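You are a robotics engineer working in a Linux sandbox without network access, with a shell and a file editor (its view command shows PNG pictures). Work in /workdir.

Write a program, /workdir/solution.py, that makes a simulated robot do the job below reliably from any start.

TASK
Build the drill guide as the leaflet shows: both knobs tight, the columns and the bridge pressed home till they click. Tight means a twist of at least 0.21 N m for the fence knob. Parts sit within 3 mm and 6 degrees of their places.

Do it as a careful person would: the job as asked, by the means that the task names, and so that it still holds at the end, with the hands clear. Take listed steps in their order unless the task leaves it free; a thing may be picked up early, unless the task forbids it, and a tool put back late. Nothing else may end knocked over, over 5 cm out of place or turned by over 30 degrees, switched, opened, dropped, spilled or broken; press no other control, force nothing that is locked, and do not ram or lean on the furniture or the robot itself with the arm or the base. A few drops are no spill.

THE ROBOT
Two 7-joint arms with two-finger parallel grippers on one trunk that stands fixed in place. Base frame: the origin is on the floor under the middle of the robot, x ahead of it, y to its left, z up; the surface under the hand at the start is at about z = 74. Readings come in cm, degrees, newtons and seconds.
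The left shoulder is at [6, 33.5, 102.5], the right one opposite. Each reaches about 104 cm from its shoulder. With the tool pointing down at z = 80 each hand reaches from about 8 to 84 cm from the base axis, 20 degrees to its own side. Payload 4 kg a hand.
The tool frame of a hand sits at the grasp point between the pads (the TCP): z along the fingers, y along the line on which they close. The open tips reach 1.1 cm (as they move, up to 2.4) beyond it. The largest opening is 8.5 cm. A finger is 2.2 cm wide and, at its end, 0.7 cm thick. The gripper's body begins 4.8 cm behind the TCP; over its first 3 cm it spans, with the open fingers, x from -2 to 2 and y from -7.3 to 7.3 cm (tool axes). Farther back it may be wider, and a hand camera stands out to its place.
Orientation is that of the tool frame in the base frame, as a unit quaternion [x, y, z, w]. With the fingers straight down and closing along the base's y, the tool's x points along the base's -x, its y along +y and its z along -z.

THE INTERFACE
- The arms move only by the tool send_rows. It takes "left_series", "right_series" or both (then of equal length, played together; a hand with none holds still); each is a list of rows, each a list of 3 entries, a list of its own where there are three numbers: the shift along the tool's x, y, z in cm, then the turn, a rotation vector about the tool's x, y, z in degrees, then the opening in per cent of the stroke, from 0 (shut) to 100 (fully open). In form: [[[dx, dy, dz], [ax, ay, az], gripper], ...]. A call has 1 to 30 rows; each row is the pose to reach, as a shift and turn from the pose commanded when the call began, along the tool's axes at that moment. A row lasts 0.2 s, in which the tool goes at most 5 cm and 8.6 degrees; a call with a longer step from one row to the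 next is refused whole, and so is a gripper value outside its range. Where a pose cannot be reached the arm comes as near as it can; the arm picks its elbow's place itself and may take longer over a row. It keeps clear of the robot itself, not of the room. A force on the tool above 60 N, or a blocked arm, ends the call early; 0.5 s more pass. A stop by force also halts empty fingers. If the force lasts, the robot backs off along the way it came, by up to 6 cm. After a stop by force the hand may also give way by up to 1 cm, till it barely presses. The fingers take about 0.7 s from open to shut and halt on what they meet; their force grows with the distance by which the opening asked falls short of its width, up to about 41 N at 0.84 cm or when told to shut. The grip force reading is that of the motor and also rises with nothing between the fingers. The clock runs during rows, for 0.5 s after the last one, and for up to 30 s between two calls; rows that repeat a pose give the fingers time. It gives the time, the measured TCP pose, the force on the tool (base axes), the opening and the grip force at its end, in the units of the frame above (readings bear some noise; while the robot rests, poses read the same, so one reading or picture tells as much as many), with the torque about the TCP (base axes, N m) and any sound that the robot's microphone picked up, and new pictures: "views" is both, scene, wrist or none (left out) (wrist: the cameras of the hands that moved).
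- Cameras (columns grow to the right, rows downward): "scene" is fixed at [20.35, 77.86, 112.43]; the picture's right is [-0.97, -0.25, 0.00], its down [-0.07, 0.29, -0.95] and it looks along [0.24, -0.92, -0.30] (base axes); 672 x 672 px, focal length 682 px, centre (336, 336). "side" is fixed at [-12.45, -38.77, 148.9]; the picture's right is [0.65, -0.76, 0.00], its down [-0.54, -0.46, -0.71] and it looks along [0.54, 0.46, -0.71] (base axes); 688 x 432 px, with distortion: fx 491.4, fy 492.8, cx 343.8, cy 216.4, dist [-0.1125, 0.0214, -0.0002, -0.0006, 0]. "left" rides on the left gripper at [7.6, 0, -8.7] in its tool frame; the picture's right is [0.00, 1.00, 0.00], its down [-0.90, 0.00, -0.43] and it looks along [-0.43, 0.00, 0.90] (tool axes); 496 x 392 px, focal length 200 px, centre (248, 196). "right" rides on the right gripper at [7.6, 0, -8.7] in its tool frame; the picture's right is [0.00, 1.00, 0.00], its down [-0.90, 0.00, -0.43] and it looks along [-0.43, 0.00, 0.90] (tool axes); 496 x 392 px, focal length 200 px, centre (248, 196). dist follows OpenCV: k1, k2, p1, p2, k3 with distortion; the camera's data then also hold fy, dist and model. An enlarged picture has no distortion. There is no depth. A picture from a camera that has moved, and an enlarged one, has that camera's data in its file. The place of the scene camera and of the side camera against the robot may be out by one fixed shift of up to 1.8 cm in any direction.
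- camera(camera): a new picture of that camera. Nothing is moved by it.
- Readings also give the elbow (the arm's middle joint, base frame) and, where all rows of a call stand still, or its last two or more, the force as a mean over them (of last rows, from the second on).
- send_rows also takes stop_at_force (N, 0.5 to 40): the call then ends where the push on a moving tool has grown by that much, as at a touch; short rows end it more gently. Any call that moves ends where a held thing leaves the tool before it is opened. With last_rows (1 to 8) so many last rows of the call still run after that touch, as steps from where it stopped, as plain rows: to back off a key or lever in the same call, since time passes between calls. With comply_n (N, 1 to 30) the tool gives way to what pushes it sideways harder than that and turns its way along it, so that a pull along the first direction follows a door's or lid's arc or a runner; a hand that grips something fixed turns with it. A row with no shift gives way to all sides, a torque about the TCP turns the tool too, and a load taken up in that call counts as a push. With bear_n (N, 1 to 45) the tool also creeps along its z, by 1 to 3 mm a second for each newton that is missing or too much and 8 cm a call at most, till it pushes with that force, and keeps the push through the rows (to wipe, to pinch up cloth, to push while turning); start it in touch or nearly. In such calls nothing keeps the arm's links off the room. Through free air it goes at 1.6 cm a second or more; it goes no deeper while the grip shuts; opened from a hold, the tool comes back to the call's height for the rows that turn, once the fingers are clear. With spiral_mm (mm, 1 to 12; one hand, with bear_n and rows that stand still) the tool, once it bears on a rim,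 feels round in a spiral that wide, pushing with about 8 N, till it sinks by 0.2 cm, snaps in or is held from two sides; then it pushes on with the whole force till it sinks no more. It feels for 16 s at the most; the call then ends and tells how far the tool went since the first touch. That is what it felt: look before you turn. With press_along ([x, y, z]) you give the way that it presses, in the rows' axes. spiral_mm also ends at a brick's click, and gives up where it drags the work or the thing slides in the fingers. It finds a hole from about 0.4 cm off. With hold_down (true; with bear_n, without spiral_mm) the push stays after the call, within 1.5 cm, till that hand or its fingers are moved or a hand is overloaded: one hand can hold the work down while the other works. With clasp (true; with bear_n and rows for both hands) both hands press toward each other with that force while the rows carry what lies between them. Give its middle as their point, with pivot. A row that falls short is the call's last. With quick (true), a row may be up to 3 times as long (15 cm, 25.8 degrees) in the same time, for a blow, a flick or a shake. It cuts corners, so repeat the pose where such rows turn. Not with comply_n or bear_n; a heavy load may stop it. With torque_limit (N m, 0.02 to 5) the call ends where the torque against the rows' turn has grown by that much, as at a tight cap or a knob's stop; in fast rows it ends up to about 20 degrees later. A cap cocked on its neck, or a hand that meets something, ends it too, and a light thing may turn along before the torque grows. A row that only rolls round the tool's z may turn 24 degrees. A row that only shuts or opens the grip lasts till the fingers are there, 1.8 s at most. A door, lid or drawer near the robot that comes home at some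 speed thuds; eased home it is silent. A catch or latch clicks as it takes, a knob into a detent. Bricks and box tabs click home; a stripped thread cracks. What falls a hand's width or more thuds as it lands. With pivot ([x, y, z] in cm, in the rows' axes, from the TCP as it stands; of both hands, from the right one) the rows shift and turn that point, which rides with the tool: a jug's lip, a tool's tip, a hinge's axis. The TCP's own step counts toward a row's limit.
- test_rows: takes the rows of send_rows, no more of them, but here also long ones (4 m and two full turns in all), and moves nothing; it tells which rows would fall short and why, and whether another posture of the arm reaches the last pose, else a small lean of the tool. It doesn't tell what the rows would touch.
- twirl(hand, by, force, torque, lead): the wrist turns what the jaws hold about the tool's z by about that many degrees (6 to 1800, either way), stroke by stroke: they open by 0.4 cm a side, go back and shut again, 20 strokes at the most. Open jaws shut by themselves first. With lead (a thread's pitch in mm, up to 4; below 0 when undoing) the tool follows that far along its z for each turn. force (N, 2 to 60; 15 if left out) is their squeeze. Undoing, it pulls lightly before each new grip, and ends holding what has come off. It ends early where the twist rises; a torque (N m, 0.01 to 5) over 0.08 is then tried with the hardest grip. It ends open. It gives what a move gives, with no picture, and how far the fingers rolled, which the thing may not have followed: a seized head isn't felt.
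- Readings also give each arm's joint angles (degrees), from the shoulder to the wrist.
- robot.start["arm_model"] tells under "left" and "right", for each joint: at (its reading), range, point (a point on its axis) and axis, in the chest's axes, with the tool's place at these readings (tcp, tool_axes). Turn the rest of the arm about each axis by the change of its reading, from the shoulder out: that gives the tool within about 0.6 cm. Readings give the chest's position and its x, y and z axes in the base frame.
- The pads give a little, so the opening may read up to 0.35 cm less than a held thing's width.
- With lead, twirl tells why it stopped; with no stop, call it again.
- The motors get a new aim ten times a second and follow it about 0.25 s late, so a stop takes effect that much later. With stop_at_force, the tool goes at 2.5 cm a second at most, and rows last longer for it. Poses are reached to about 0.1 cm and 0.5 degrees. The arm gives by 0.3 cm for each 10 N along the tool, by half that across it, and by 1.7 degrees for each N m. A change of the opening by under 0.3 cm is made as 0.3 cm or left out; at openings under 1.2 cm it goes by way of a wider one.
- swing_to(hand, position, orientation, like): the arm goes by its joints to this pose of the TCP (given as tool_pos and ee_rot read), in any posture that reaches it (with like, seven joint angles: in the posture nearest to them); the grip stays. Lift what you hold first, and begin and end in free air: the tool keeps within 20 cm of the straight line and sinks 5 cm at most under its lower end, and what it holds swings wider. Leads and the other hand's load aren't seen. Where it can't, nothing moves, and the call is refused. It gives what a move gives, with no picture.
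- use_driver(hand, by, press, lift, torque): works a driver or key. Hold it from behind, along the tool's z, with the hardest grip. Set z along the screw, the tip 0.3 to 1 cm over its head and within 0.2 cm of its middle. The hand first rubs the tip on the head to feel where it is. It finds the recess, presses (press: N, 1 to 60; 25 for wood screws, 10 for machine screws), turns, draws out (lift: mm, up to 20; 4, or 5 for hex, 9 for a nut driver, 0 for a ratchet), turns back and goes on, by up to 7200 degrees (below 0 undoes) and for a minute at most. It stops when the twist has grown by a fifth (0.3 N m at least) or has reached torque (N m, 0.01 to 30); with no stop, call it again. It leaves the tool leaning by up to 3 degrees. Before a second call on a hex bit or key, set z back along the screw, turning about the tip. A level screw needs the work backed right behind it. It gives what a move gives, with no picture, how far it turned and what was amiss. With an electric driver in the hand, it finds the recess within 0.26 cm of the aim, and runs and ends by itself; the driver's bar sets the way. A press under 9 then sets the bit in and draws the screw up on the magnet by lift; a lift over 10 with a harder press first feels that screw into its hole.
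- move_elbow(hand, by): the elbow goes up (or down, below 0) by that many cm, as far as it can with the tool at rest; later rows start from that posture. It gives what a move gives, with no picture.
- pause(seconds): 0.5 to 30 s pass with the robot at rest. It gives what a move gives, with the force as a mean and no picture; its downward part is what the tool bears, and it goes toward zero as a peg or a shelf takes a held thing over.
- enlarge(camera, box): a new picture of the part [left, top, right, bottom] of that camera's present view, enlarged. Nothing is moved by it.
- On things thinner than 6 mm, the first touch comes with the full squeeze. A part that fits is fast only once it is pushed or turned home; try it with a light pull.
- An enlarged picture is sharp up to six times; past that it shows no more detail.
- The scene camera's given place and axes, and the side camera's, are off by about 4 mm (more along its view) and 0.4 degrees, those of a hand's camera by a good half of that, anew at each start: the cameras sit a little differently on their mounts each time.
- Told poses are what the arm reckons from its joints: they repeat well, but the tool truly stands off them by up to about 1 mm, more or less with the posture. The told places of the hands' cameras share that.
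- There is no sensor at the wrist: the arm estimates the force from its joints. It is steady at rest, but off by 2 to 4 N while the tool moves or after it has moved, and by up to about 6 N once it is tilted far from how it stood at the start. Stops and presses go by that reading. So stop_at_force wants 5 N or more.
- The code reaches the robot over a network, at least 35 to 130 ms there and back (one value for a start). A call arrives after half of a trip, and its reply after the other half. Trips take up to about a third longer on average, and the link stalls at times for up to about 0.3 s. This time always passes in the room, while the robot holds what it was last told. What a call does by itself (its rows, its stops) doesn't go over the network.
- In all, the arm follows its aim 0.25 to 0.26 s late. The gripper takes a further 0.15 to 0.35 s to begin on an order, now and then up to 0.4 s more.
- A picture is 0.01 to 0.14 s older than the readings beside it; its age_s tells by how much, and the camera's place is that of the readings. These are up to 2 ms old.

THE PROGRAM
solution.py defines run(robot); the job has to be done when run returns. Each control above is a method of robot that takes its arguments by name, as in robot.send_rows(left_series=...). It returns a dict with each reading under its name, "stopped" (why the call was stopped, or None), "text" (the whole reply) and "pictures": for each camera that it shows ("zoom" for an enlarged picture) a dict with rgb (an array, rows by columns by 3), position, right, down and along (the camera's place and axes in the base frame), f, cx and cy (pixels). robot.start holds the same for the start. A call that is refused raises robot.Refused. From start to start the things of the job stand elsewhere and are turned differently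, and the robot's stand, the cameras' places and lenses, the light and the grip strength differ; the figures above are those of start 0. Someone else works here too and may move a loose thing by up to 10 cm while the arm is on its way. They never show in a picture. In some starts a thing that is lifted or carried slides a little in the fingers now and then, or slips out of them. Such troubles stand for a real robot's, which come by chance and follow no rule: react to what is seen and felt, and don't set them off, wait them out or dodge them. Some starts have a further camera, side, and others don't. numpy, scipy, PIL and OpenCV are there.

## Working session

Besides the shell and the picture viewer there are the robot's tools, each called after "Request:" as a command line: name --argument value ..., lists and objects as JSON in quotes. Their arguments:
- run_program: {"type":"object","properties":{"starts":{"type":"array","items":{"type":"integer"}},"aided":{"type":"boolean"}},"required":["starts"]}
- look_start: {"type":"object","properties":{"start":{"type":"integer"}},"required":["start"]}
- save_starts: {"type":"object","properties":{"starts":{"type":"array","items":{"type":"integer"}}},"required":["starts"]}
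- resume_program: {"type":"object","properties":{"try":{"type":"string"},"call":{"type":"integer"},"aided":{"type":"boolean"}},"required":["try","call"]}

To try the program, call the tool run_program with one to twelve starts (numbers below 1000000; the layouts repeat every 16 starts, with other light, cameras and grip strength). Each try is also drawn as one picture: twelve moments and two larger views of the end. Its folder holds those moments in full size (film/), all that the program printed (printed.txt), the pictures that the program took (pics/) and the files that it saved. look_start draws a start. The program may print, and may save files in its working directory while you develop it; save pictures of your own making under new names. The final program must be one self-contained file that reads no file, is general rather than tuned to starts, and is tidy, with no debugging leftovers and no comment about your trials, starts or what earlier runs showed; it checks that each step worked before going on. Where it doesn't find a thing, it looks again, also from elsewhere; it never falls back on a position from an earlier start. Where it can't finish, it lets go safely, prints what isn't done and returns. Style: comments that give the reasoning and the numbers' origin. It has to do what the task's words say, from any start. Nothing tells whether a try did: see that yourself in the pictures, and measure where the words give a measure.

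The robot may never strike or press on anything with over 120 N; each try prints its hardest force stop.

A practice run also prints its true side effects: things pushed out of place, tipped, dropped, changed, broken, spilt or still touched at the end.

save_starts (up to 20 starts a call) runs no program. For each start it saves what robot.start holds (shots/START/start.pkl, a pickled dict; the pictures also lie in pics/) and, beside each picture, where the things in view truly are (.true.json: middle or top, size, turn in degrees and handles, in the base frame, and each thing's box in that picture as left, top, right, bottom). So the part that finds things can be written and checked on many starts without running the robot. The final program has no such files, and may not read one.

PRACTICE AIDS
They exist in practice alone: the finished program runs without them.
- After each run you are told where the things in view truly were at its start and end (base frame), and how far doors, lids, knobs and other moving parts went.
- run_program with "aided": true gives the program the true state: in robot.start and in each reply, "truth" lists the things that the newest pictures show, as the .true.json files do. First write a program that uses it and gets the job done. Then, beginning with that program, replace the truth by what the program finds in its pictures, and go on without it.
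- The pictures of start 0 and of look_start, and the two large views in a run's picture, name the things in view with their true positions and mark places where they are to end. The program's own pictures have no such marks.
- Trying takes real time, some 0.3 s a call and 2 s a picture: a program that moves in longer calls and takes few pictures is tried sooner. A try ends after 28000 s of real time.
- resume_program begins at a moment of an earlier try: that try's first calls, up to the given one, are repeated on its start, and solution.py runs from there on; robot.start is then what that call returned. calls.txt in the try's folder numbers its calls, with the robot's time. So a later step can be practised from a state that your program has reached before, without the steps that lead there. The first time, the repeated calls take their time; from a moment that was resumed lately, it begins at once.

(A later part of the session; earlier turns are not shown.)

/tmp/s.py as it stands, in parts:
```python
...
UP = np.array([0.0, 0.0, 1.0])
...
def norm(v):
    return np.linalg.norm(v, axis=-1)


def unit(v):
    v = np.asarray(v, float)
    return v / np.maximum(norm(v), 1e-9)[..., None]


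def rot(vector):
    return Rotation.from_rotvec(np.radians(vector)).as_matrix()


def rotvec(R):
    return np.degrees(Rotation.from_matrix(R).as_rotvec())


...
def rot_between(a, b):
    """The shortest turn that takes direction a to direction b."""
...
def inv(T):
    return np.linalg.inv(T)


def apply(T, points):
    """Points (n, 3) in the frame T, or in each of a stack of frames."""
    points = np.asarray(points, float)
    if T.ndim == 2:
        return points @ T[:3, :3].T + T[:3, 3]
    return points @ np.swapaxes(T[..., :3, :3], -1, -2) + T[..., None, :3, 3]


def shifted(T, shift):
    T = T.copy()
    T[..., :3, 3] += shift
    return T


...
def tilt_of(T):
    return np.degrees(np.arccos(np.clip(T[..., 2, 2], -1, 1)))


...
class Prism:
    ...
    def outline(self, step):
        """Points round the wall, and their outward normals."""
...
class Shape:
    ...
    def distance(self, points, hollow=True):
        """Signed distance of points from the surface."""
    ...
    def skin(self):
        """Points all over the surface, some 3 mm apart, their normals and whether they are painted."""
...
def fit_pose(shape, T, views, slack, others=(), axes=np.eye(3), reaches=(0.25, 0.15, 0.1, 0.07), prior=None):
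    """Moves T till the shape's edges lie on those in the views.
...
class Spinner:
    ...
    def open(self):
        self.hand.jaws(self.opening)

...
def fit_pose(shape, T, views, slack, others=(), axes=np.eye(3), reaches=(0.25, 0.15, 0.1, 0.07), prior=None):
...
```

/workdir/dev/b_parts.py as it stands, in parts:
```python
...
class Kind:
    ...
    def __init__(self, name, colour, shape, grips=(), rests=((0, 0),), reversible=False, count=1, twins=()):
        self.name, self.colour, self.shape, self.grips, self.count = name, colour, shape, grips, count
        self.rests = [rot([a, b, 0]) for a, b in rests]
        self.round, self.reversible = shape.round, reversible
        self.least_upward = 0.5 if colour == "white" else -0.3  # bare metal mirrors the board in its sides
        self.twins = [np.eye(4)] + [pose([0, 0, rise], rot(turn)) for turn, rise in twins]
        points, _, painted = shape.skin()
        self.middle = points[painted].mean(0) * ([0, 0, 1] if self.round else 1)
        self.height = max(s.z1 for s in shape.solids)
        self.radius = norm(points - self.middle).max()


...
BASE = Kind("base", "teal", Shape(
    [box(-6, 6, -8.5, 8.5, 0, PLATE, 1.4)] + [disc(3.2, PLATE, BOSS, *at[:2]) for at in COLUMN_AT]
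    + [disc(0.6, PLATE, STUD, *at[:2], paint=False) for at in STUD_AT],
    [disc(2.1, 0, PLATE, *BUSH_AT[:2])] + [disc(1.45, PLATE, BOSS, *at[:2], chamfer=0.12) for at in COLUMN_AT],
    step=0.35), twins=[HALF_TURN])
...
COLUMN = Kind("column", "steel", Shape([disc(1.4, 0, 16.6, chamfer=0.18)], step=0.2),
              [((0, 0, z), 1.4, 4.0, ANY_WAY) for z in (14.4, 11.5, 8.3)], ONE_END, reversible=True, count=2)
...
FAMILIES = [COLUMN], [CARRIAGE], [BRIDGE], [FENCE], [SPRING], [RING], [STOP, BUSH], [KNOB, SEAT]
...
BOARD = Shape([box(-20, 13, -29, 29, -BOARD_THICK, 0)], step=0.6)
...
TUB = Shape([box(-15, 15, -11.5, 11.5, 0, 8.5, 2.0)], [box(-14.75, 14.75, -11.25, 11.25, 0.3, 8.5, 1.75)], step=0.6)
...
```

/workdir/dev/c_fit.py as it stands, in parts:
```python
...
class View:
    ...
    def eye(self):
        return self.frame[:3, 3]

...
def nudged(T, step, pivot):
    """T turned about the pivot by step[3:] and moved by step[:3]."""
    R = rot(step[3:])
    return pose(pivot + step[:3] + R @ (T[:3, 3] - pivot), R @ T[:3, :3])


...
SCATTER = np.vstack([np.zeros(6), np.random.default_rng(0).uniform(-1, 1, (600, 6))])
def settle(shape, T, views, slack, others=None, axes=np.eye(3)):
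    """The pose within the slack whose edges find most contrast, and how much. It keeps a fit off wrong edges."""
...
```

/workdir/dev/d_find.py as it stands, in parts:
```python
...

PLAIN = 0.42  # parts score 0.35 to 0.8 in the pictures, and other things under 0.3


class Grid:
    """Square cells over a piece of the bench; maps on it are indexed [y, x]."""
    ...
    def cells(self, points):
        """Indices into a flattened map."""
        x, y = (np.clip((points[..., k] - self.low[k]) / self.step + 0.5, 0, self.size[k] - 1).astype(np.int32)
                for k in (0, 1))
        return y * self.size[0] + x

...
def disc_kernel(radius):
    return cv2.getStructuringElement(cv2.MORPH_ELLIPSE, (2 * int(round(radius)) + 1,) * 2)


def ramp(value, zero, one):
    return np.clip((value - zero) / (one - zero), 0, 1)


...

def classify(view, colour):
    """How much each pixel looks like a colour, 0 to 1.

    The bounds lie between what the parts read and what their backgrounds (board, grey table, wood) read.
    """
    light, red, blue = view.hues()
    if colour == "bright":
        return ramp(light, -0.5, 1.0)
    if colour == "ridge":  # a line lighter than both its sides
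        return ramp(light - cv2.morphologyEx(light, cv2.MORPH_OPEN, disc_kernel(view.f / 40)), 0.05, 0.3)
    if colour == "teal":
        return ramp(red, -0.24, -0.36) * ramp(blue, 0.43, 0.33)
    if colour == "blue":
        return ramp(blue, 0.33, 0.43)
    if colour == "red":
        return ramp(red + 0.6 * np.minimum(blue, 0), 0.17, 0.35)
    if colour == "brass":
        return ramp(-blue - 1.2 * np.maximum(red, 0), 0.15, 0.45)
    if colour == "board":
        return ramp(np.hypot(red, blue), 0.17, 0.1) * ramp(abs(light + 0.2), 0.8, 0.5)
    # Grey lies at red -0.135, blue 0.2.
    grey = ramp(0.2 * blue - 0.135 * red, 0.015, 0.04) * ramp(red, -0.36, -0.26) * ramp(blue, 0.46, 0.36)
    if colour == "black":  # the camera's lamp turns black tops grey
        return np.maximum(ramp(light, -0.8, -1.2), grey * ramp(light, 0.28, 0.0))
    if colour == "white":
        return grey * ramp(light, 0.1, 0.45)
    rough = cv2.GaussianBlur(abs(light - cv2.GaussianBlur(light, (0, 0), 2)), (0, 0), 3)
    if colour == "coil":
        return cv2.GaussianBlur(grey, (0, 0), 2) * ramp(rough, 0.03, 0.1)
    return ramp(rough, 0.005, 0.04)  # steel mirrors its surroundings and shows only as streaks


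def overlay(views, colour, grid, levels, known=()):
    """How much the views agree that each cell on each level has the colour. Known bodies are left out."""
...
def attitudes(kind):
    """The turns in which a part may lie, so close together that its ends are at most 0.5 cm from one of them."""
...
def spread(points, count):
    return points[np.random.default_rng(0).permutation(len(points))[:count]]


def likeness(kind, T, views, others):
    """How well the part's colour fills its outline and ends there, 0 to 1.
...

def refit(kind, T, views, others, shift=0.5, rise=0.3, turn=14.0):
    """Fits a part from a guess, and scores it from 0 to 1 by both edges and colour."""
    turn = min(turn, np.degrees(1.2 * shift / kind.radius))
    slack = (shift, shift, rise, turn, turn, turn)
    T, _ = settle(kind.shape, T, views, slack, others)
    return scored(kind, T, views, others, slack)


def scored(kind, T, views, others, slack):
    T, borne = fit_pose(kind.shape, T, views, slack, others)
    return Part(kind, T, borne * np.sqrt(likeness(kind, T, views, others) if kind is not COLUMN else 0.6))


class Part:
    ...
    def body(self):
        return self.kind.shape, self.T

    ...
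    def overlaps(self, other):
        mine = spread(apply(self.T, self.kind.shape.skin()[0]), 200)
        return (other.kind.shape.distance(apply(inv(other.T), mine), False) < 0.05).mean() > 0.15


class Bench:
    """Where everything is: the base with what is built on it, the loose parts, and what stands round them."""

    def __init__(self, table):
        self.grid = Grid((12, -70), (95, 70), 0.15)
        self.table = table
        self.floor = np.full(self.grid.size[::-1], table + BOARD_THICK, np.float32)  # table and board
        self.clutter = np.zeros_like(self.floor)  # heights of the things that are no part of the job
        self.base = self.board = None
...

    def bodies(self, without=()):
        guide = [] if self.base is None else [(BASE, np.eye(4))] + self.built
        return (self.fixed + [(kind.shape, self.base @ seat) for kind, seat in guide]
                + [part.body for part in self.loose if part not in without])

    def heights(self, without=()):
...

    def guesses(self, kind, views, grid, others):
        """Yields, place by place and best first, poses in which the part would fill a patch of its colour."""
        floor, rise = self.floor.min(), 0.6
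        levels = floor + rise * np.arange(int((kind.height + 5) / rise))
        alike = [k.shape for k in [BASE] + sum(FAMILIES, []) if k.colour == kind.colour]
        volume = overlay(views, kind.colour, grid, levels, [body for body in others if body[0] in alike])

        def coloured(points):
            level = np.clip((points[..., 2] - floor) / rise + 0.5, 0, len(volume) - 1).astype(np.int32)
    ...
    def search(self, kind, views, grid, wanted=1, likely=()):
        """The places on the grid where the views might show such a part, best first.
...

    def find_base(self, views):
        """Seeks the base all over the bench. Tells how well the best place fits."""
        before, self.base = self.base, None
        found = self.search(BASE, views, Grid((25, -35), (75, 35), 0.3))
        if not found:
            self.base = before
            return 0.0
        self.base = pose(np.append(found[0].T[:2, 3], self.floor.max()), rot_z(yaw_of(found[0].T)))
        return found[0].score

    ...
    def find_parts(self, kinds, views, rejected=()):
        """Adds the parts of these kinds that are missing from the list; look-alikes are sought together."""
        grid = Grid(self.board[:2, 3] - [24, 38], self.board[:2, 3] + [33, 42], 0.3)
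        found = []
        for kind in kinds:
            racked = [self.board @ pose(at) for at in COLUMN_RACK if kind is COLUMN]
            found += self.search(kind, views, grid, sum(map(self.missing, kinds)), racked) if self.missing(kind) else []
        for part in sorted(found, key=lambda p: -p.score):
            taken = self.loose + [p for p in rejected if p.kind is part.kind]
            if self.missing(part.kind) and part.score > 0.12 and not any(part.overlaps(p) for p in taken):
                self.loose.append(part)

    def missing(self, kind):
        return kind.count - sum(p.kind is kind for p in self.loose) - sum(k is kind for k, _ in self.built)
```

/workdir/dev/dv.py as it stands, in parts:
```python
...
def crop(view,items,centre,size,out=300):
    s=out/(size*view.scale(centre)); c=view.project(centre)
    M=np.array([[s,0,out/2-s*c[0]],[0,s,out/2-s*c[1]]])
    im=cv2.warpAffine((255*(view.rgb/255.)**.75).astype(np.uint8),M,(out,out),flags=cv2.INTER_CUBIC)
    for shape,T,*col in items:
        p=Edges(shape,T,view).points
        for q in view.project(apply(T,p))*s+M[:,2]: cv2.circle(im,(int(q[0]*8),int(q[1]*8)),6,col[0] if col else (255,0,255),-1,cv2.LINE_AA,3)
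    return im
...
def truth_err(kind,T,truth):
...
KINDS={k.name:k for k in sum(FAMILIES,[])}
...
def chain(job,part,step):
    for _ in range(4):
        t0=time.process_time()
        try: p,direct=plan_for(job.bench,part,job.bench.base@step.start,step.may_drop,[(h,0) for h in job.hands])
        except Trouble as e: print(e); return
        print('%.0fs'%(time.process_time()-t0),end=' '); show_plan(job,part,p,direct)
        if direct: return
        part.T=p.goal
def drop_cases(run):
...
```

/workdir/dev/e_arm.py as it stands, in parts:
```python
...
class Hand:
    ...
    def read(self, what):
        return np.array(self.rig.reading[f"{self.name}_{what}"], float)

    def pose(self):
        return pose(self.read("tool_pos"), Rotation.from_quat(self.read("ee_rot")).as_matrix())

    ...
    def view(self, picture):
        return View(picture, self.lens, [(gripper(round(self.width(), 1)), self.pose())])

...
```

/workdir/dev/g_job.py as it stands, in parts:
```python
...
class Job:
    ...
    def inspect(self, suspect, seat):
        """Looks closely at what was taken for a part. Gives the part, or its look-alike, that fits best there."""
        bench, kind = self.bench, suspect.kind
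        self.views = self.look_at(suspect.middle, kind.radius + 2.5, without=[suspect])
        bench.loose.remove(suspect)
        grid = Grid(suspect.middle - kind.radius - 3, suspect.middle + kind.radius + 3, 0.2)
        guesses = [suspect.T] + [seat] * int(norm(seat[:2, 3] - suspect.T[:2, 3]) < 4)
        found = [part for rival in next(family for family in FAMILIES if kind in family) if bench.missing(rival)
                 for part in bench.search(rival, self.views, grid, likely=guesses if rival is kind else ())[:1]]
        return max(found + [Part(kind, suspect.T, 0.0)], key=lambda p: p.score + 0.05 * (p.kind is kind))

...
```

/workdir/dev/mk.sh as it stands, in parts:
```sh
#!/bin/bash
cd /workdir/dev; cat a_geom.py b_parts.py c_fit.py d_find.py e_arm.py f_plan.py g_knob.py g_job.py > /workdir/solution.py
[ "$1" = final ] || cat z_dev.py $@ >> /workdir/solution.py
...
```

View /tmp/v.png

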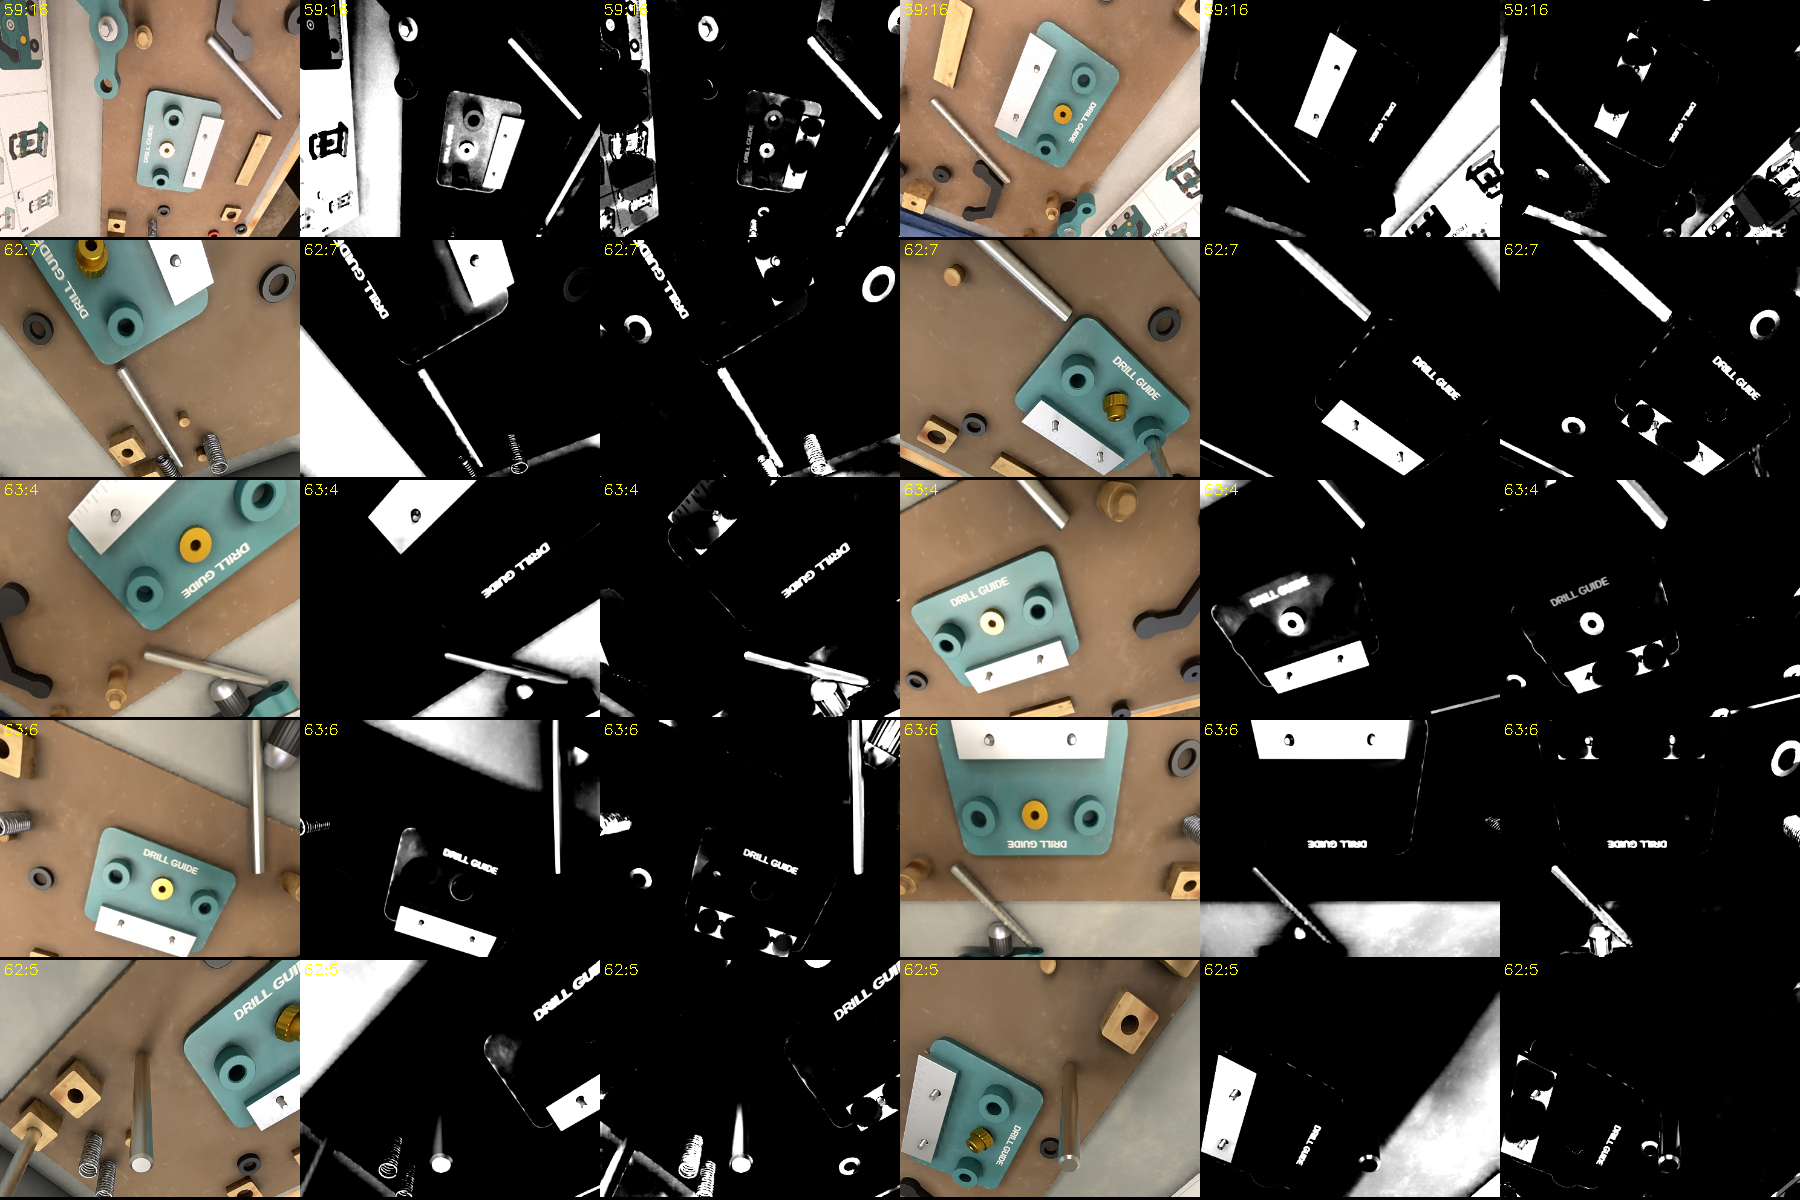

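```bash
cd /workdir/dev; cp -r /workdir/dev/*.py /tmp/ 2>/dev/null; mkdir -p bak1; cp [a-g]_*.py bak1/; python - <<'E'
import re
def sub(f,a,b,n=1):
    s=open(f).read(); assert s.count(a)>=1,(f,a); open(f,'w').write(s.replace(a,b) if n==0 else s.replace(a,b,n))
sub('b_parts.py','''0.5 if colour == "white" else -0.3  # bare metal mirrors the board in its sides''','''0.5 if colour in ("white", "steel") else -0.3  # metal mirrors the board in its sides''')
sub('c_fit.py','''    """T turned about the pivot by step[3:] and moved by step[:3]."""
    R = rot(step[3:])
    return pose(pivot + step[:3] + R @ (T[:3, 3] - pivot), R @ T[:3, :3])''','''    """T turned about the pivot by step[3:] and moved by step[:3]; or the same for a stack of steps."""
    R = rot(step[..., 3:])
    return pose(pivot + step[..., :3] + R @ (T[:3, 3] - pivot), R @ T[:3, :3])''')
sub('d_find.py','''    if colour == "ridge":  # a line lighter than both its sides
        return ramp(light - cv2.morphologyEx(light, cv2.MORPH_OPEN, disc_kernel(view.f / 40)), 0.05, 0.3)
''','''    if colour == "ridge":
        return ridges(light, view.f / 40)
''')
sub('d_find.py','''    rough = cv2.GaussianBlur(abs(light - cv2.GaussianBlur(light, (0, 0), 2)), (0, 0), 3)
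    if colour == "coil":
        return cv2.GaussianBlur(grey, (0, 0), 2) * ramp(rough, 0.03, 0.1)
    return ramp(rough, 0.005, 0.04)  # steel mirrors its surroundings and shows only as streaks
''','''    if colour == "steel":  # a rod shows as a light streak
        return grey * ridges(light, view.f / 30)
    rough = cv2.GaussianBlur(abs(light - cv2.GaussianBlur(light, (0, 0), 2)), (0, 0), 3)
    return cv2.GaussianBlur(grey, (0, 0), 2) * ramp(rough, 0.03, 0.1)  # a coil
''')
sub('d_find.py','''def classify(view, colour):''','''def ridges(light, half_width):
    """Lines that are lighter than both their sides."""
    return ramp(light - cv2.morphologyEx(light, cv2.MORPH_OPEN, disc_kernel(half_width)), 0.05, 0.3)


def classify(view, colour):''')
sub('d_find.py','''    return Part(kind, T, borne * np.sqrt(likeness(kind, T, views, others) if kind is not COLUMN else 0.6))''','''    mirror = kind is COLUMN and abs(T[2, 2]) > 0.8  # upright it has no colour of its own, and counts as middling
    return Part(kind, T, borne * np.sqrt(0.6 if mirror else likeness(kind, T, views, others)))''')
s=open('d_find.py').read()
a=s.index('    def guesses(self'); b=s.index('    def find_base(self')
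s=s[:a]+s[b:]
new='''class Search:
    """A search for one kind of part on a piece of the bench, in some views."""

    def __init__(self, bench, kind, views, grid):
        self.bench, self.kind, self.views, self.grid, self.others = bench, kind, views, grid, bench.bodies()
        self.ground, self.low = bench.grid.heights(self.others, bench.floor), bench.floor.min()
        self.tops = cv2.dilate(np.maximum(self.ground, bench.clutter), disc_kernel(2))

    @functools.cached_property
    def volume(self):
        """Where the views agree on the part's colour, in layers."""
        alike = [k.shape for k in [BASE] + sum(FAMILIES, []) if k.colour == self.kind.colour]
        levels = self.low + LAYER * np.arange(int((self.kind.height + 5) / LAYER))
        return overlay(self.views, self.kind.colour, self.grid, levels, [b for b in self.others if b[0] in alike])

    def coloured(self, points):
        level = np.clip((points[..., 2] - self.low) / LAYER + 0.5, 0, len(self.volume) - 1).astype(np.int32)
        return self.volume.ravel()[level * self.volume[0].size + self.grid.cells(points)].mean(-1)

    def gap(self, ground, points):
        return (points[..., 2] - ground.ravel()[self.bench.grid.cells(points)]).min(-1)

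    def probes(self, R):
        """From the middle of a part turned by R: points that should have its colour, points just outside its
        outline that should not (this tells a part from a wide patch), and points on its underside."""
        kind, (skin, normals, painted) = self.kind, self.kind.shape.skin()
        points, facing = (skin - kind.middle) @ R.T, normals @ R[2]
        outer = points + 0.8 * unit((normals @ R.T) * [1, 1, 0])
        clear = kind.shape.distance(outer @ R + kind.middle, False) > 0.6
        return (spread(points[painted & (facing > kind.least_upward)], 24),
                spread(outer[painted & (abs(facing) < 0.8) & clear], 24),
                np.vstack([points[points[:, 2].argmin()], spread(points[facing < -0.3], 150)]))

    def guesses(self):
        """Yields, place by place and best first, poses in which the part would fill a patch of its colour."""
        bench, kind, grid = self.bench, self.kind, self.grid
        hint = cv2.dilate(self.volume.max(0), disc_kernel(min(kind.radius / 2, 2) / grid.step))
        every = 1 if kind.radius < 3 else 2
        spots = grid.points()[::every, ::every][hint[::every, ::every] > 0.4]
        tall = bench.grid.heights([body for body in self.others if body[0] is TUB], bench.clutter)
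        spots = spots[tall.ravel()[bench.grid.cells(spots)] < self.low + 3]
        if not len(spots):
            return
        turns = np.array(attitudes(kind))
        merits, heights = np.zeros((2, len(turns), 2, len(spots)), np.float32)
        for R, merit, height in zip(turns, merits, heights):
            inner, outer, under = self.probes(R)
            # It lies on the bare floor (or in its holder), or else on top of something low.
            height[:] = [-self.gap(ground, spots[:, None] + under[:30]) for ground in (bench.floor, self.ground)]
            for k, used in enumerate([slice(None), abs(height[1] - height[0] - 1.4) < 1.1]):
                at = (spots + np.outer(height[k], UP))[used, None]
                merit[k, used] = self.coloured(at + inner) - self.coloured(at + outer) - 0.1 * k
        # At each place: for every way of lying the best turn, and the best that faces the other way.
        best = merits.max((0, 1))
        tilts, heading = np.round(tilt_of(turns) / 5), turns[:, :2, 2 if kind.round else 0]
        while best.max() > max(0.1, 0.3 * merits.max()):
            here = np.flatnonzero(norm(spots - spots[best.argmax()]) < 1 + 0.6 * min(kind.radius, 2.5))
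            poses, place, least = [], merits[..., here], 0.5 * best.max()
            for tilt in np.unique(tilts):
                left = tilts == tilt
                while left.any() and place[left].max() > least:
                    turn, k, spot = np.unravel_index((place * left[:, None, None]).argmax(), place.shape)
                    at = spots[here[spot]] + heights[turn, k, here[spot]] * UP
                    poses.append(pose(at - turns[turn] @ kind.middle, turns[turn]))
                    left &= heading @ heading[turn] < -0.01
            yield poses
            best[norm(spots - spots[best.argmax()]) < min(kind.radius, 2.5) + 0.6] = 0

    def leaning(self, T):
        """A pose near T in which a long part lies with one end on something: low, and where its colour is."""
        inner, outer, under = (points @ T[:3, :3] + self.kind.middle for points in self.probes(T[:3, :3]))
        for share in (1.0, 0.6, 0.35, 0.2):
            poses = nudged(T, SCATTER * share * [1.5, 1.5, 0, 25, 25, 12], apply(T, self.kind.middle))
            poses[:, 2, 3] -= self.gap(self.ground, apply(poses, under))
            height = apply(poses, [self.kind.middle])[:, 0, 2]
            T = poses[(self.coloured(apply(poses, inner)) - self.coloured(apply(poses, outer)) - 0.1 * height).argmax()]
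        return T

    def judged(self, part):
        """Marks a fit down if it floats, or is sunk into the bench or the guide, by more than a fit may err."""
        bench, points = self.bench, apply(part.T, self.kind.shape.skin()[0])
        solid = bench.guide() + [(BOARD, bench.board)] * (bench.board is not None)
        depths = [-shape.distance(apply(inv(T), points)).min() for shape, T in solid]
        off = max(depths + [bench.table - points[:, 2].min(), self.gap(self.tops, points) / 2])
        part.score *= 0.4 + 0.6 * ramp(off, 0.6, 0.3)
        return part

    def refit(self, T, shift=0.5, rise=0.3, turn=14.0):
        """Fits the part from a guess."""
        turn = min(turn, np.degrees(1.2 * shift / self.kind.radius))
        slack = (shift, shift, rise, turn, turn, turn)
        return self.fit(settle(self.kind.shape, T, self.views, slack, self.others)[0], slack)

    def fit(self, T, slack):
        return self.judged(scored(self.kind, T, self.views, self.others, slack))

    def polished(self, part):
        """The best of a fit, the same laid flat on the floor, and their twins that have nearly the same outline."""
        tries = [part]
        for T in part.T @ self.kind.twins:
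            tries += [self.refit(T, 0.25, 0.25, 8.0), self.fit(T, (0.2, 0.2, 0.2, 3, 3, 3))]
            if min(tilt_of(T), 180 - tilt_of(T)) < 30:
                T = nudged(T, np.append([0, 0, 0], rotvec(rot_between(T[:3, 2], np.sign(T[2, 2]) * UP))), part.middle)
                T = shifted(T, -self.gap(self.bench.floor, apply(T, self.kind.shape.skin()[0])) * UP)
                tries.append(self.fit(T, (0.3, 0.3, 0.05, 0.5, 0.5, 3)))
                tries[-1].score *= 1.15  # most things lie flat
        return max(tries, key=lambda p: p.score)

    def places(self, wanted=1, likely=()):
        """The places where the views might show the part, best first.

        It goes from the likely poses on to ever fainter patches, till the wanted number fit beyond doubt.
        """
        found, places = [], []
        for poses in itertools.islice(itertools.chain([likely], self.guesses()), 6 + 4 * wanted):
            fits = [self.refit(T) for T in poses]
            if self.kind.radius > 4 and poses is not likely and max(p.score for p in fits) < PLAIN:
                fits += [self.refit(self.leaning(T)) for T in poses]
            found += fits + [self.polished(p) for p in sorted(fits, key=lambda p: -p.score)[:1] if p.score > 0.1]
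            places = []
            for part in sorted(found, key=lambda p: -p.score):
                if not any(part.overlaps(other) for other in places):
                    places.append(part)
            if sum(part.score > PLAIN for part in places) >= wanted:
                break
        return places


class Bench:'''
s=s.replace('class Bench:',new)
a=s.index('def refit(kind'); b=s.index('def scored(')
s=s[:a]+s[b:]
s=s.replace('''def scored(kind, T, views, others, slack):
''','''def scored(kind, T, views, others, slack):
    """Fits a part, and scores it from 0 to 1 by both edges and colour."""
''')
s=s.replace('''    def bodies(self, without=()):
        guide = [] if self.base is None else [(BASE, np.eye(4))] + self.built
        return (self.fixed + [(kind.shape, self.base @ seat) for kind, seat in guide]
                + [part.body for part in self.loose if part not in without])
''','''    def guide(self):
        members = [] if self.base is None else [(BASE, np.eye(4))] + self.built
        return [(kind.shape, self.base @ seat) for kind, seat in members]

    def bodies(self, without=()):
        return self.fixed + self.guide() + [part.body for part in self.loose if part not in without]
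''')
s=s.replace('self.search(BASE, views, Grid((25, -35), (75, 35), 0.3))','Search(self, BASE, views, Grid((25, -35), (75, 35), 0.3)).places()')
s=s.replace('''            found += self.search(kind, views, grid, sum(map(self.missing, kinds)), racked) if self.missing(kind) else []
''','''            if self.missing(kind):
                found += Search(self, kind, views, grid).places(sum(map(self.missing, kinds)), racked)
''')
s=s.replace('''and other things under 0.3
''','''and other things under 0.3
LAYER = 0.6  # between the heights at which views are laid over one another
''')
open('d_find.py','w').write(s)
sub('b_parts.py','self.twins = [np.eye(4)] + [pose([0, 0, rise], rot(turn)) for turn, rise in twins]','self.twins = np.array([np.eye(4)] + [pose([0, 0, rise], rot(turn)) for turn, rise in twins])')
sub('g_job.py','bench.search(rival, self.views, grid, likely=guesses if rival is kind else ())[:1]','Search(bench, rival, self.views, grid).places(likely=guesses if rival is kind else ())[:1]')
E
cat t35.py; cat > t43.py <<'E'
from dv import *
want={}
for a in sys.argv[1:]:
    run,i=a.split(':'); want[run]=[int(x) for x in i.split(',')]
for run in want:
  for j,(c,b,V) in enumerate(drop_cases('027_start'+run)):
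    if j not in want[run]: continue
    t0=time.process_time()
    if c['what']=='inspect':
        kind=KINDS[c['kind']]; m=apply(c['suspect'],kind.middle)
        P=Search(b,kind,V,Grid(m-kind.radius-3,m+kind.radius+3,0.2)).places(likely=[c['suspect']])
    else:
        kind=KINDS[c['kind'][0]]
        P=Search(b,kind,V,Grid(b.board[:2,3]-[24,38],b.board[:2,3]+[33,42],0.3)).places(b.missing(kind))
    print(run,j,c['what'],kind.name,len(V),'%.0fs'%(time.process_time()-t0),flush=True)
    for p in P[:3]: print('     %.2f'%p.score,p.middle-b.base[:3,3],truth_err(kind,p.T,c['truth'])[1])
E
export OMP_NUM_THREADS=1; (python t43.py 54:0,1,2,4,10 60:1 > /tmp/a.log 2>&1 &); python t43.py 59:1,2,3,7,14,15,16,18,19 62:3,7,8 63:4,5,6,7; cat /tmp/a.log
```

```text
from dv import *
for run in sys.argv[1:]:
    truth,views,b=set_of(int(run) if run.isdigit() else run); t0=time.process_time()
    for fam in FAMILIES: b.find_parts(fam,views)
    bad=[(p.kind.name,'%.2f'%p.score,p.middle-b.base[:3,3],truth_err(p.kind,p.T,truth)[1]) for p in b.loose if not truth_err(p.kind,p.T,truth)[0]]
    print(run,'%.0fs'%(time.process_time()-t0),'n',len(b.loose),'least',*['%s %.2f'%(p.kind.name,p.score) for p in sorted(b.loose,key=lambda p:p.score)[:3]],flush=True)
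    for x in bad: print('    ',*x,flush=True)
59 1 inspect fence 2 3s
     0.58 [-6.47  1.06  2.76] OK [ 0.18 -0.06  0.1 ] tilt  23/ 23 yaw   37/  41
     0.07 [-5.75  1.99  1.73] -- [ 0.66  0.65 -0.41] tilt  97/ 23 yaw   74/  41
     0.02 [-3.27  2.93  2.37] -- [ 3.36  1.98 -0.31] tilt   7/ 23 yaw   39/  41
59 2 find fence 3 4s
     0.63 [-6.44  1.11  2.84] OK [ 0.22 -0.01  0.18] tilt  22/ 23 yaw   37/  41
     0.07 [-8.2  -1.03  2.01] -- [-1.08 -1.84 -0.55] tilt  35/ 23 yaw -131/  41
     0.07 [-6.29  2.44  0.52] -- [ 0.35  1.5  -1.11] tilt 164/ 23 yaw -134/  41
59 3 inspect fence 2 2s
     0.43 [-6.44  1.1   2.77] OK [ 0.2  -0.02  0.11] tilt  23/ 23 yaw   37/  41
     0.10 [-5.95  1.18  1.27] -- [ 0.7   0.17 -1.41] tilt  10/ 23 yaw   43/  41
59 7 find fence 12 7s
     0.43 [-20.36   1.33   0.37] -- [-14.09   0.31  -1.59] tilt 117/ 23 yaw    3/  41
     0.22 [-14.74  29.22   0.75] -- [-7.89 28.75 -1.14] tilt 115/ 23 yaw   82/  41
     0.15 [-17.55   0.78   1.78] -- [-11.27  -0.1   -0.63] tilt  58/ 23 yaw   -3/  41
59 14 inspect column 2 3s
     0.30 [ 3.59 -0.89  8.27] -- [ 0.25 -0.12 -1.08] tilt   0/  0
     0.15 [ 8.73 -3.36  8.53] -- [ 5.38 -2.59 -0.83] tilt   2/  0
     0.10 [7.18 3.75 8.26] -- [ 3.83  4.52 -1.09] tilt   0/  0
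59 15 inspect column 2 3s
     0.19 [2.22 7.82 8.28] -- [ -6.53 -17.11   0.12] tilt   1/  0
     0.13 [ 0.49 -3.79  9.37] -- [9.05 8.09 8.82] tilt  27/ 90
     0.12 [2.15 7.75 7.88] -- [ -6.59 -17.17  -0.27] tilt  23/  0
59 16 find column 3 4s
     0.37 [ -4.86 -29.18   0.66] -- [  3.7  -17.31   0.1 ] tilt  89/ 90
     0.31 [ -5.89 -30.3   -0.47] -- [  2.66 -18.42  -1.02] tilt  89/ 90
     0.31 [ -8.26 -11.6    0.37] OK [ 0.29  0.27 -0.19] tilt  89/ 90
59 18 inspect column 2 2s
     0.22 [10.08 19.56  8.28] -- [ 8.74 25.05 -1.08] tilt   1/  0
     0.14 [16.98  8.69  6.38] -- [15.64 14.18 -2.98] tilt  31/  0
     0.12 [ 9.13 14.03  8.05] -- [ 7.79 19.52 -1.31] tilt   4/  0
59 19 inspect column 2 4s
     0.25 [-4.58  3.19  7.51] -- [-5.92  8.68 -1.84] tilt  29/  0
     0.16 [ 7.47 -4.07  7.85] -- [ 6.13  1.42 -1.51] tilt  25/  0
     0.15 [-2.24 12.91  8.28] -- [-3.58 18.4  -1.08] tilt   0/  0
62 3 inspect bush 2 3s
     0.15 [ 0.29 -1.67  0.97] -- [ 0.69  0.18 -1.29] tilt 180/180
     0.10 [-0.89 -1.12  2.19] -- [-0.46  0.63 -0.16] tilt 101/180
     0.00 [0.62 2.25 1.16] -- [ 1.02  4.09 -1.33] tilt   4/180
62 7 inspect column 2 3s
     0.32 [ 4.85 17.63  0.88] OK [0.16 0.35 0.11] tilt  88/ 90
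     0.18 [0.08 7.01 8.09] -- [-1.6  12.73 -1.48] tilt  17/  0
     0.15 [2.47 9.19 8.41] -- [-2.21 -8.1   7.64] tilt   5/ 90
62 8 inspect column 2 4s
     0.21 [-0.92 -6.24  9.05] -- [-2.61 -0.53 -0.52] tilt  28/  0
     0.15 [-8.46 -0.12  7.77] -- [-10.15   5.6   -1.8 ] tilt  23/  0
     0.13 [-1.36  3.    9.2 ] -- [-3.05  8.71 -0.37] tilt  16/  0
63 4 inspect column 2 3s
     0.37 [14.12 -6.21  0.69] OK [-0.12 -0.05  0.12] tilt  84/ 83
     0.12 [ 9.49 -9.66  8.16] -- [-4.74 -3.5   7.59] tilt   5/ 83
     0.11 [11.4  -9.09  8.22] -- [-2.84 -2.94  7.65] tilt   1/ 83
63 5 inspect column 2 3s
     0.17 [ 5.39 -1.95  2.04] -- [-8.84  4.2   1.47] tilt  88/ 83
     0.12 [-3.39 -0.84  3.21] -- [-17.62   5.32   2.64] tilt  88/ 83
     0.08 [5.94 0.57 8.45] -- [-8.3   6.73  7.88] tilt   5/ 83
63 6 inspect column 2 4s
     0.28 [15.47 -5.25  0.67] -- [1.23 0.9  0.1 ] tilt  87/ 83
     0.14 [ 3.3  -0.08 10.41] -- [-10.93   6.07   9.84] tilt   5/ 83
     0.13 [ 8.23 -3.98  8.45] -- [-6.    2.17  7.88] tilt  15/ 83
63 7 inspect column 2 1s
     0.44 [14.32 -6.25  0.4 ] OK [ 0.08 -0.1  -0.17] tilt  82/ 83
     0.05 [13.61 -5.54  1.53] -- [-0.63  0.62  0.96] tilt  83/ 83
     0.04 [5.28 0.01 1.23] -- [-8.96  6.17  0.66] tilt  89/ 83
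54 0 inspect fence 2 0s
     0.71 [-13.27  -0.77   1.84] OK [ 0.02 -0.04  0.01] tilt   6/  6 yaw  179/ 179
54 1 inspect fence 2 4s
     0.43 [-7.17 -0.64  2.78] OK [ 0.06 -0.03 -0.07] tilt  23/ 23 yaw  -43/ -48
     0.06 [-2.73  4.99  1.83] -- [ 4.46  5.4  -0.03] tilt 179/ 23 yaw -147/ -48
     0.05 [-10.8   -2.07   0.81] -- [-3.74 -1.8  -1.05] tilt 172/ 23 yaw  -20/ -48
54 2 find fence 3 12s
     0.56 [-7.19 -0.64  2.73] OK [ 0.04 -0.03 -0.12] tilt  23/ 23 yaw  -44/ -48
     0.32 [12.87 -4.59  1.46] -- [20.59 -4.2  -0.73] tilt 117/ 23 yaw  176/ -48
     0.17 [ 14.93 -10.2   -0.03] -- [22.42 -9.97 -2.88] tilt  26/ 23 yaw  180/ -48
54 4 find fence 12 20s
     0.34 [-19.85  17.25   1.6 ] -- [-13.11  17.65  -0.53] tilt 114/ 23 yaw -176/ -48
     0.32 [-20.35  26.85   0.73] -- [-12.64  27.09  -1.84] tilt  64/ 23 yaw -177/ -48
     0.15 [-20.83 -15.63   0.46] -- [-13.59 -15.24  -2.47] tilt   9/ 23 yaw    0/ -48
54 10 inspect fence 2 9s
     0.23 [-20.8   18.18   0.33] -- [-13.08  18.42  -2.22] tilt  67/ 23 yaw -180/ -48
     0.20 [-21.52  23.89   0.25] -- [-14.74  24.28  -2.47] tilt  46/ 23 yaw   -0/ -48
     0.16 [-19.97  25.47   1.92] -- [-12.24  25.71  -0.58] tilt  73/ 23 yaw  177/ -48
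60 1 inspect fence 2 2s
     0.47 [-7.81 -0.03  1.14] OK [ 0.06 -0.03  0.08] tilt  17/ 18 yaw   -1/   0
```

```bash
cd /workdir/dev; cat > t44.py <<'E'
from dv import *
ims=[]
for run,i in (('59',16),('62',7),('63',4),('63',6),('63',7)):
  for j,(c,b,V) in enumerate(drop_cases('027_start'+run)):
    if j!=i: continue
    t=[t for t in c['truth'] if t['name']=='guide column' and t['tilt']>45][0]
    S=Search(b,COLUMN,V,Grid(np.array(t['centre'])-6,np.array(t['centre'])+6,0.2)); 
    P=S.places(); p=min(P,key=lambda p:norm(p.middle-t['centre']))
    for k in range(3):
        T,borne=fit_pose(COLUMN.shape,p.T,V,(.3,.3,.3,3,3,3),S.others)
        print(run,i,'%.2f'%p.score,'borne %.2f like %.2f'%(borne,likeness(COLUMN,T,V,S.others)),truth_err(COLUMN,p.T,c['truth'])[1],'judged %.2f'%S.judged(Part(COLUMN,T)).score)
        p=S.polished(S.refit(p.T))
    for v in V[:2]: ims.append(crop(v,[(COLUMN.shape,p.T)],p.middle,20,380))
cv2.imwrite('/tmp/v.png',np.vstack([np.hstack(ims[i:i+5]) for i in range(0,len(ims),5)])[...,::-1])
E
OMP_NUM_THREADS=1 python t44.py
```

```text
59 16 0.35 borne 0.50 like 0.65 OK [ 0.28  0.26 -0.22] tilt  90/ 90 judged 0.87
59 16 0.35 borne 0.50 like 0.65 OK [ 0.27  0.25 -0.23] tilt  90/ 90 judged 0.87
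59 16 0.35 borne 0.50 like 0.65 OK [ 0.27  0.26 -0.23] tilt  90/ 90 judged 0.87
62 7 0.34 borne 0.46 like 0.52 OK [0.16 0.36 0.11] tilt  88/ 90 judged 1.00
62 7 0.35 borne 0.47 like 0.53 OK [0.16 0.36 0.11] tilt  88/ 90 judged 1.00
62 7 0.35 borne 0.47 like 0.54 OK [0.16 0.36 0.12] tilt  88/ 90 judged 1.00
63 4 0.38 borne 0.47 like 0.65 OK [ 0.08 -0.15 -0.19] tilt  85/ 83 judged 1.00
63 4 0.38 borne 0.47 like 0.65 OK [ 0.08 -0.15 -0.19] tilt  85/ 83 judged 1.00
63 4 0.38 borne 0.47 like 0.65 OK [ 0.08 -0.15 -0.19] tilt  85/ 83 judged 1.00
63 6 0.32 borne 0.41 like 0.60 OK [0.03 0.16 0.19] tilt  86/ 83 judged 1.00
63 6 0.32 borne 0.41 like 0.61 OK [0.03 0.17 0.21] tilt  86/ 83 judged 1.00
63 6 0.32 borne 0.41 like 0.61 OK [0.03 0.17 0.21] tilt  86/ 83 judged 1.00
63 7 0.42 borne 0.53 like 0.62 OK [ 0.08 -0.06 -0.12] tilt  83/ 83 judged 1.00
63 7 0.42 borne 0.54 like 0.61 OK [ 0.07 -0.04 -0.08] tilt  83/ 83 judged 1.00
63 7 0.42 borne 0.53 like 0.60 OK [ 0.07 -0.04 -0.08] tilt  83/ 83 judged 1.00
```

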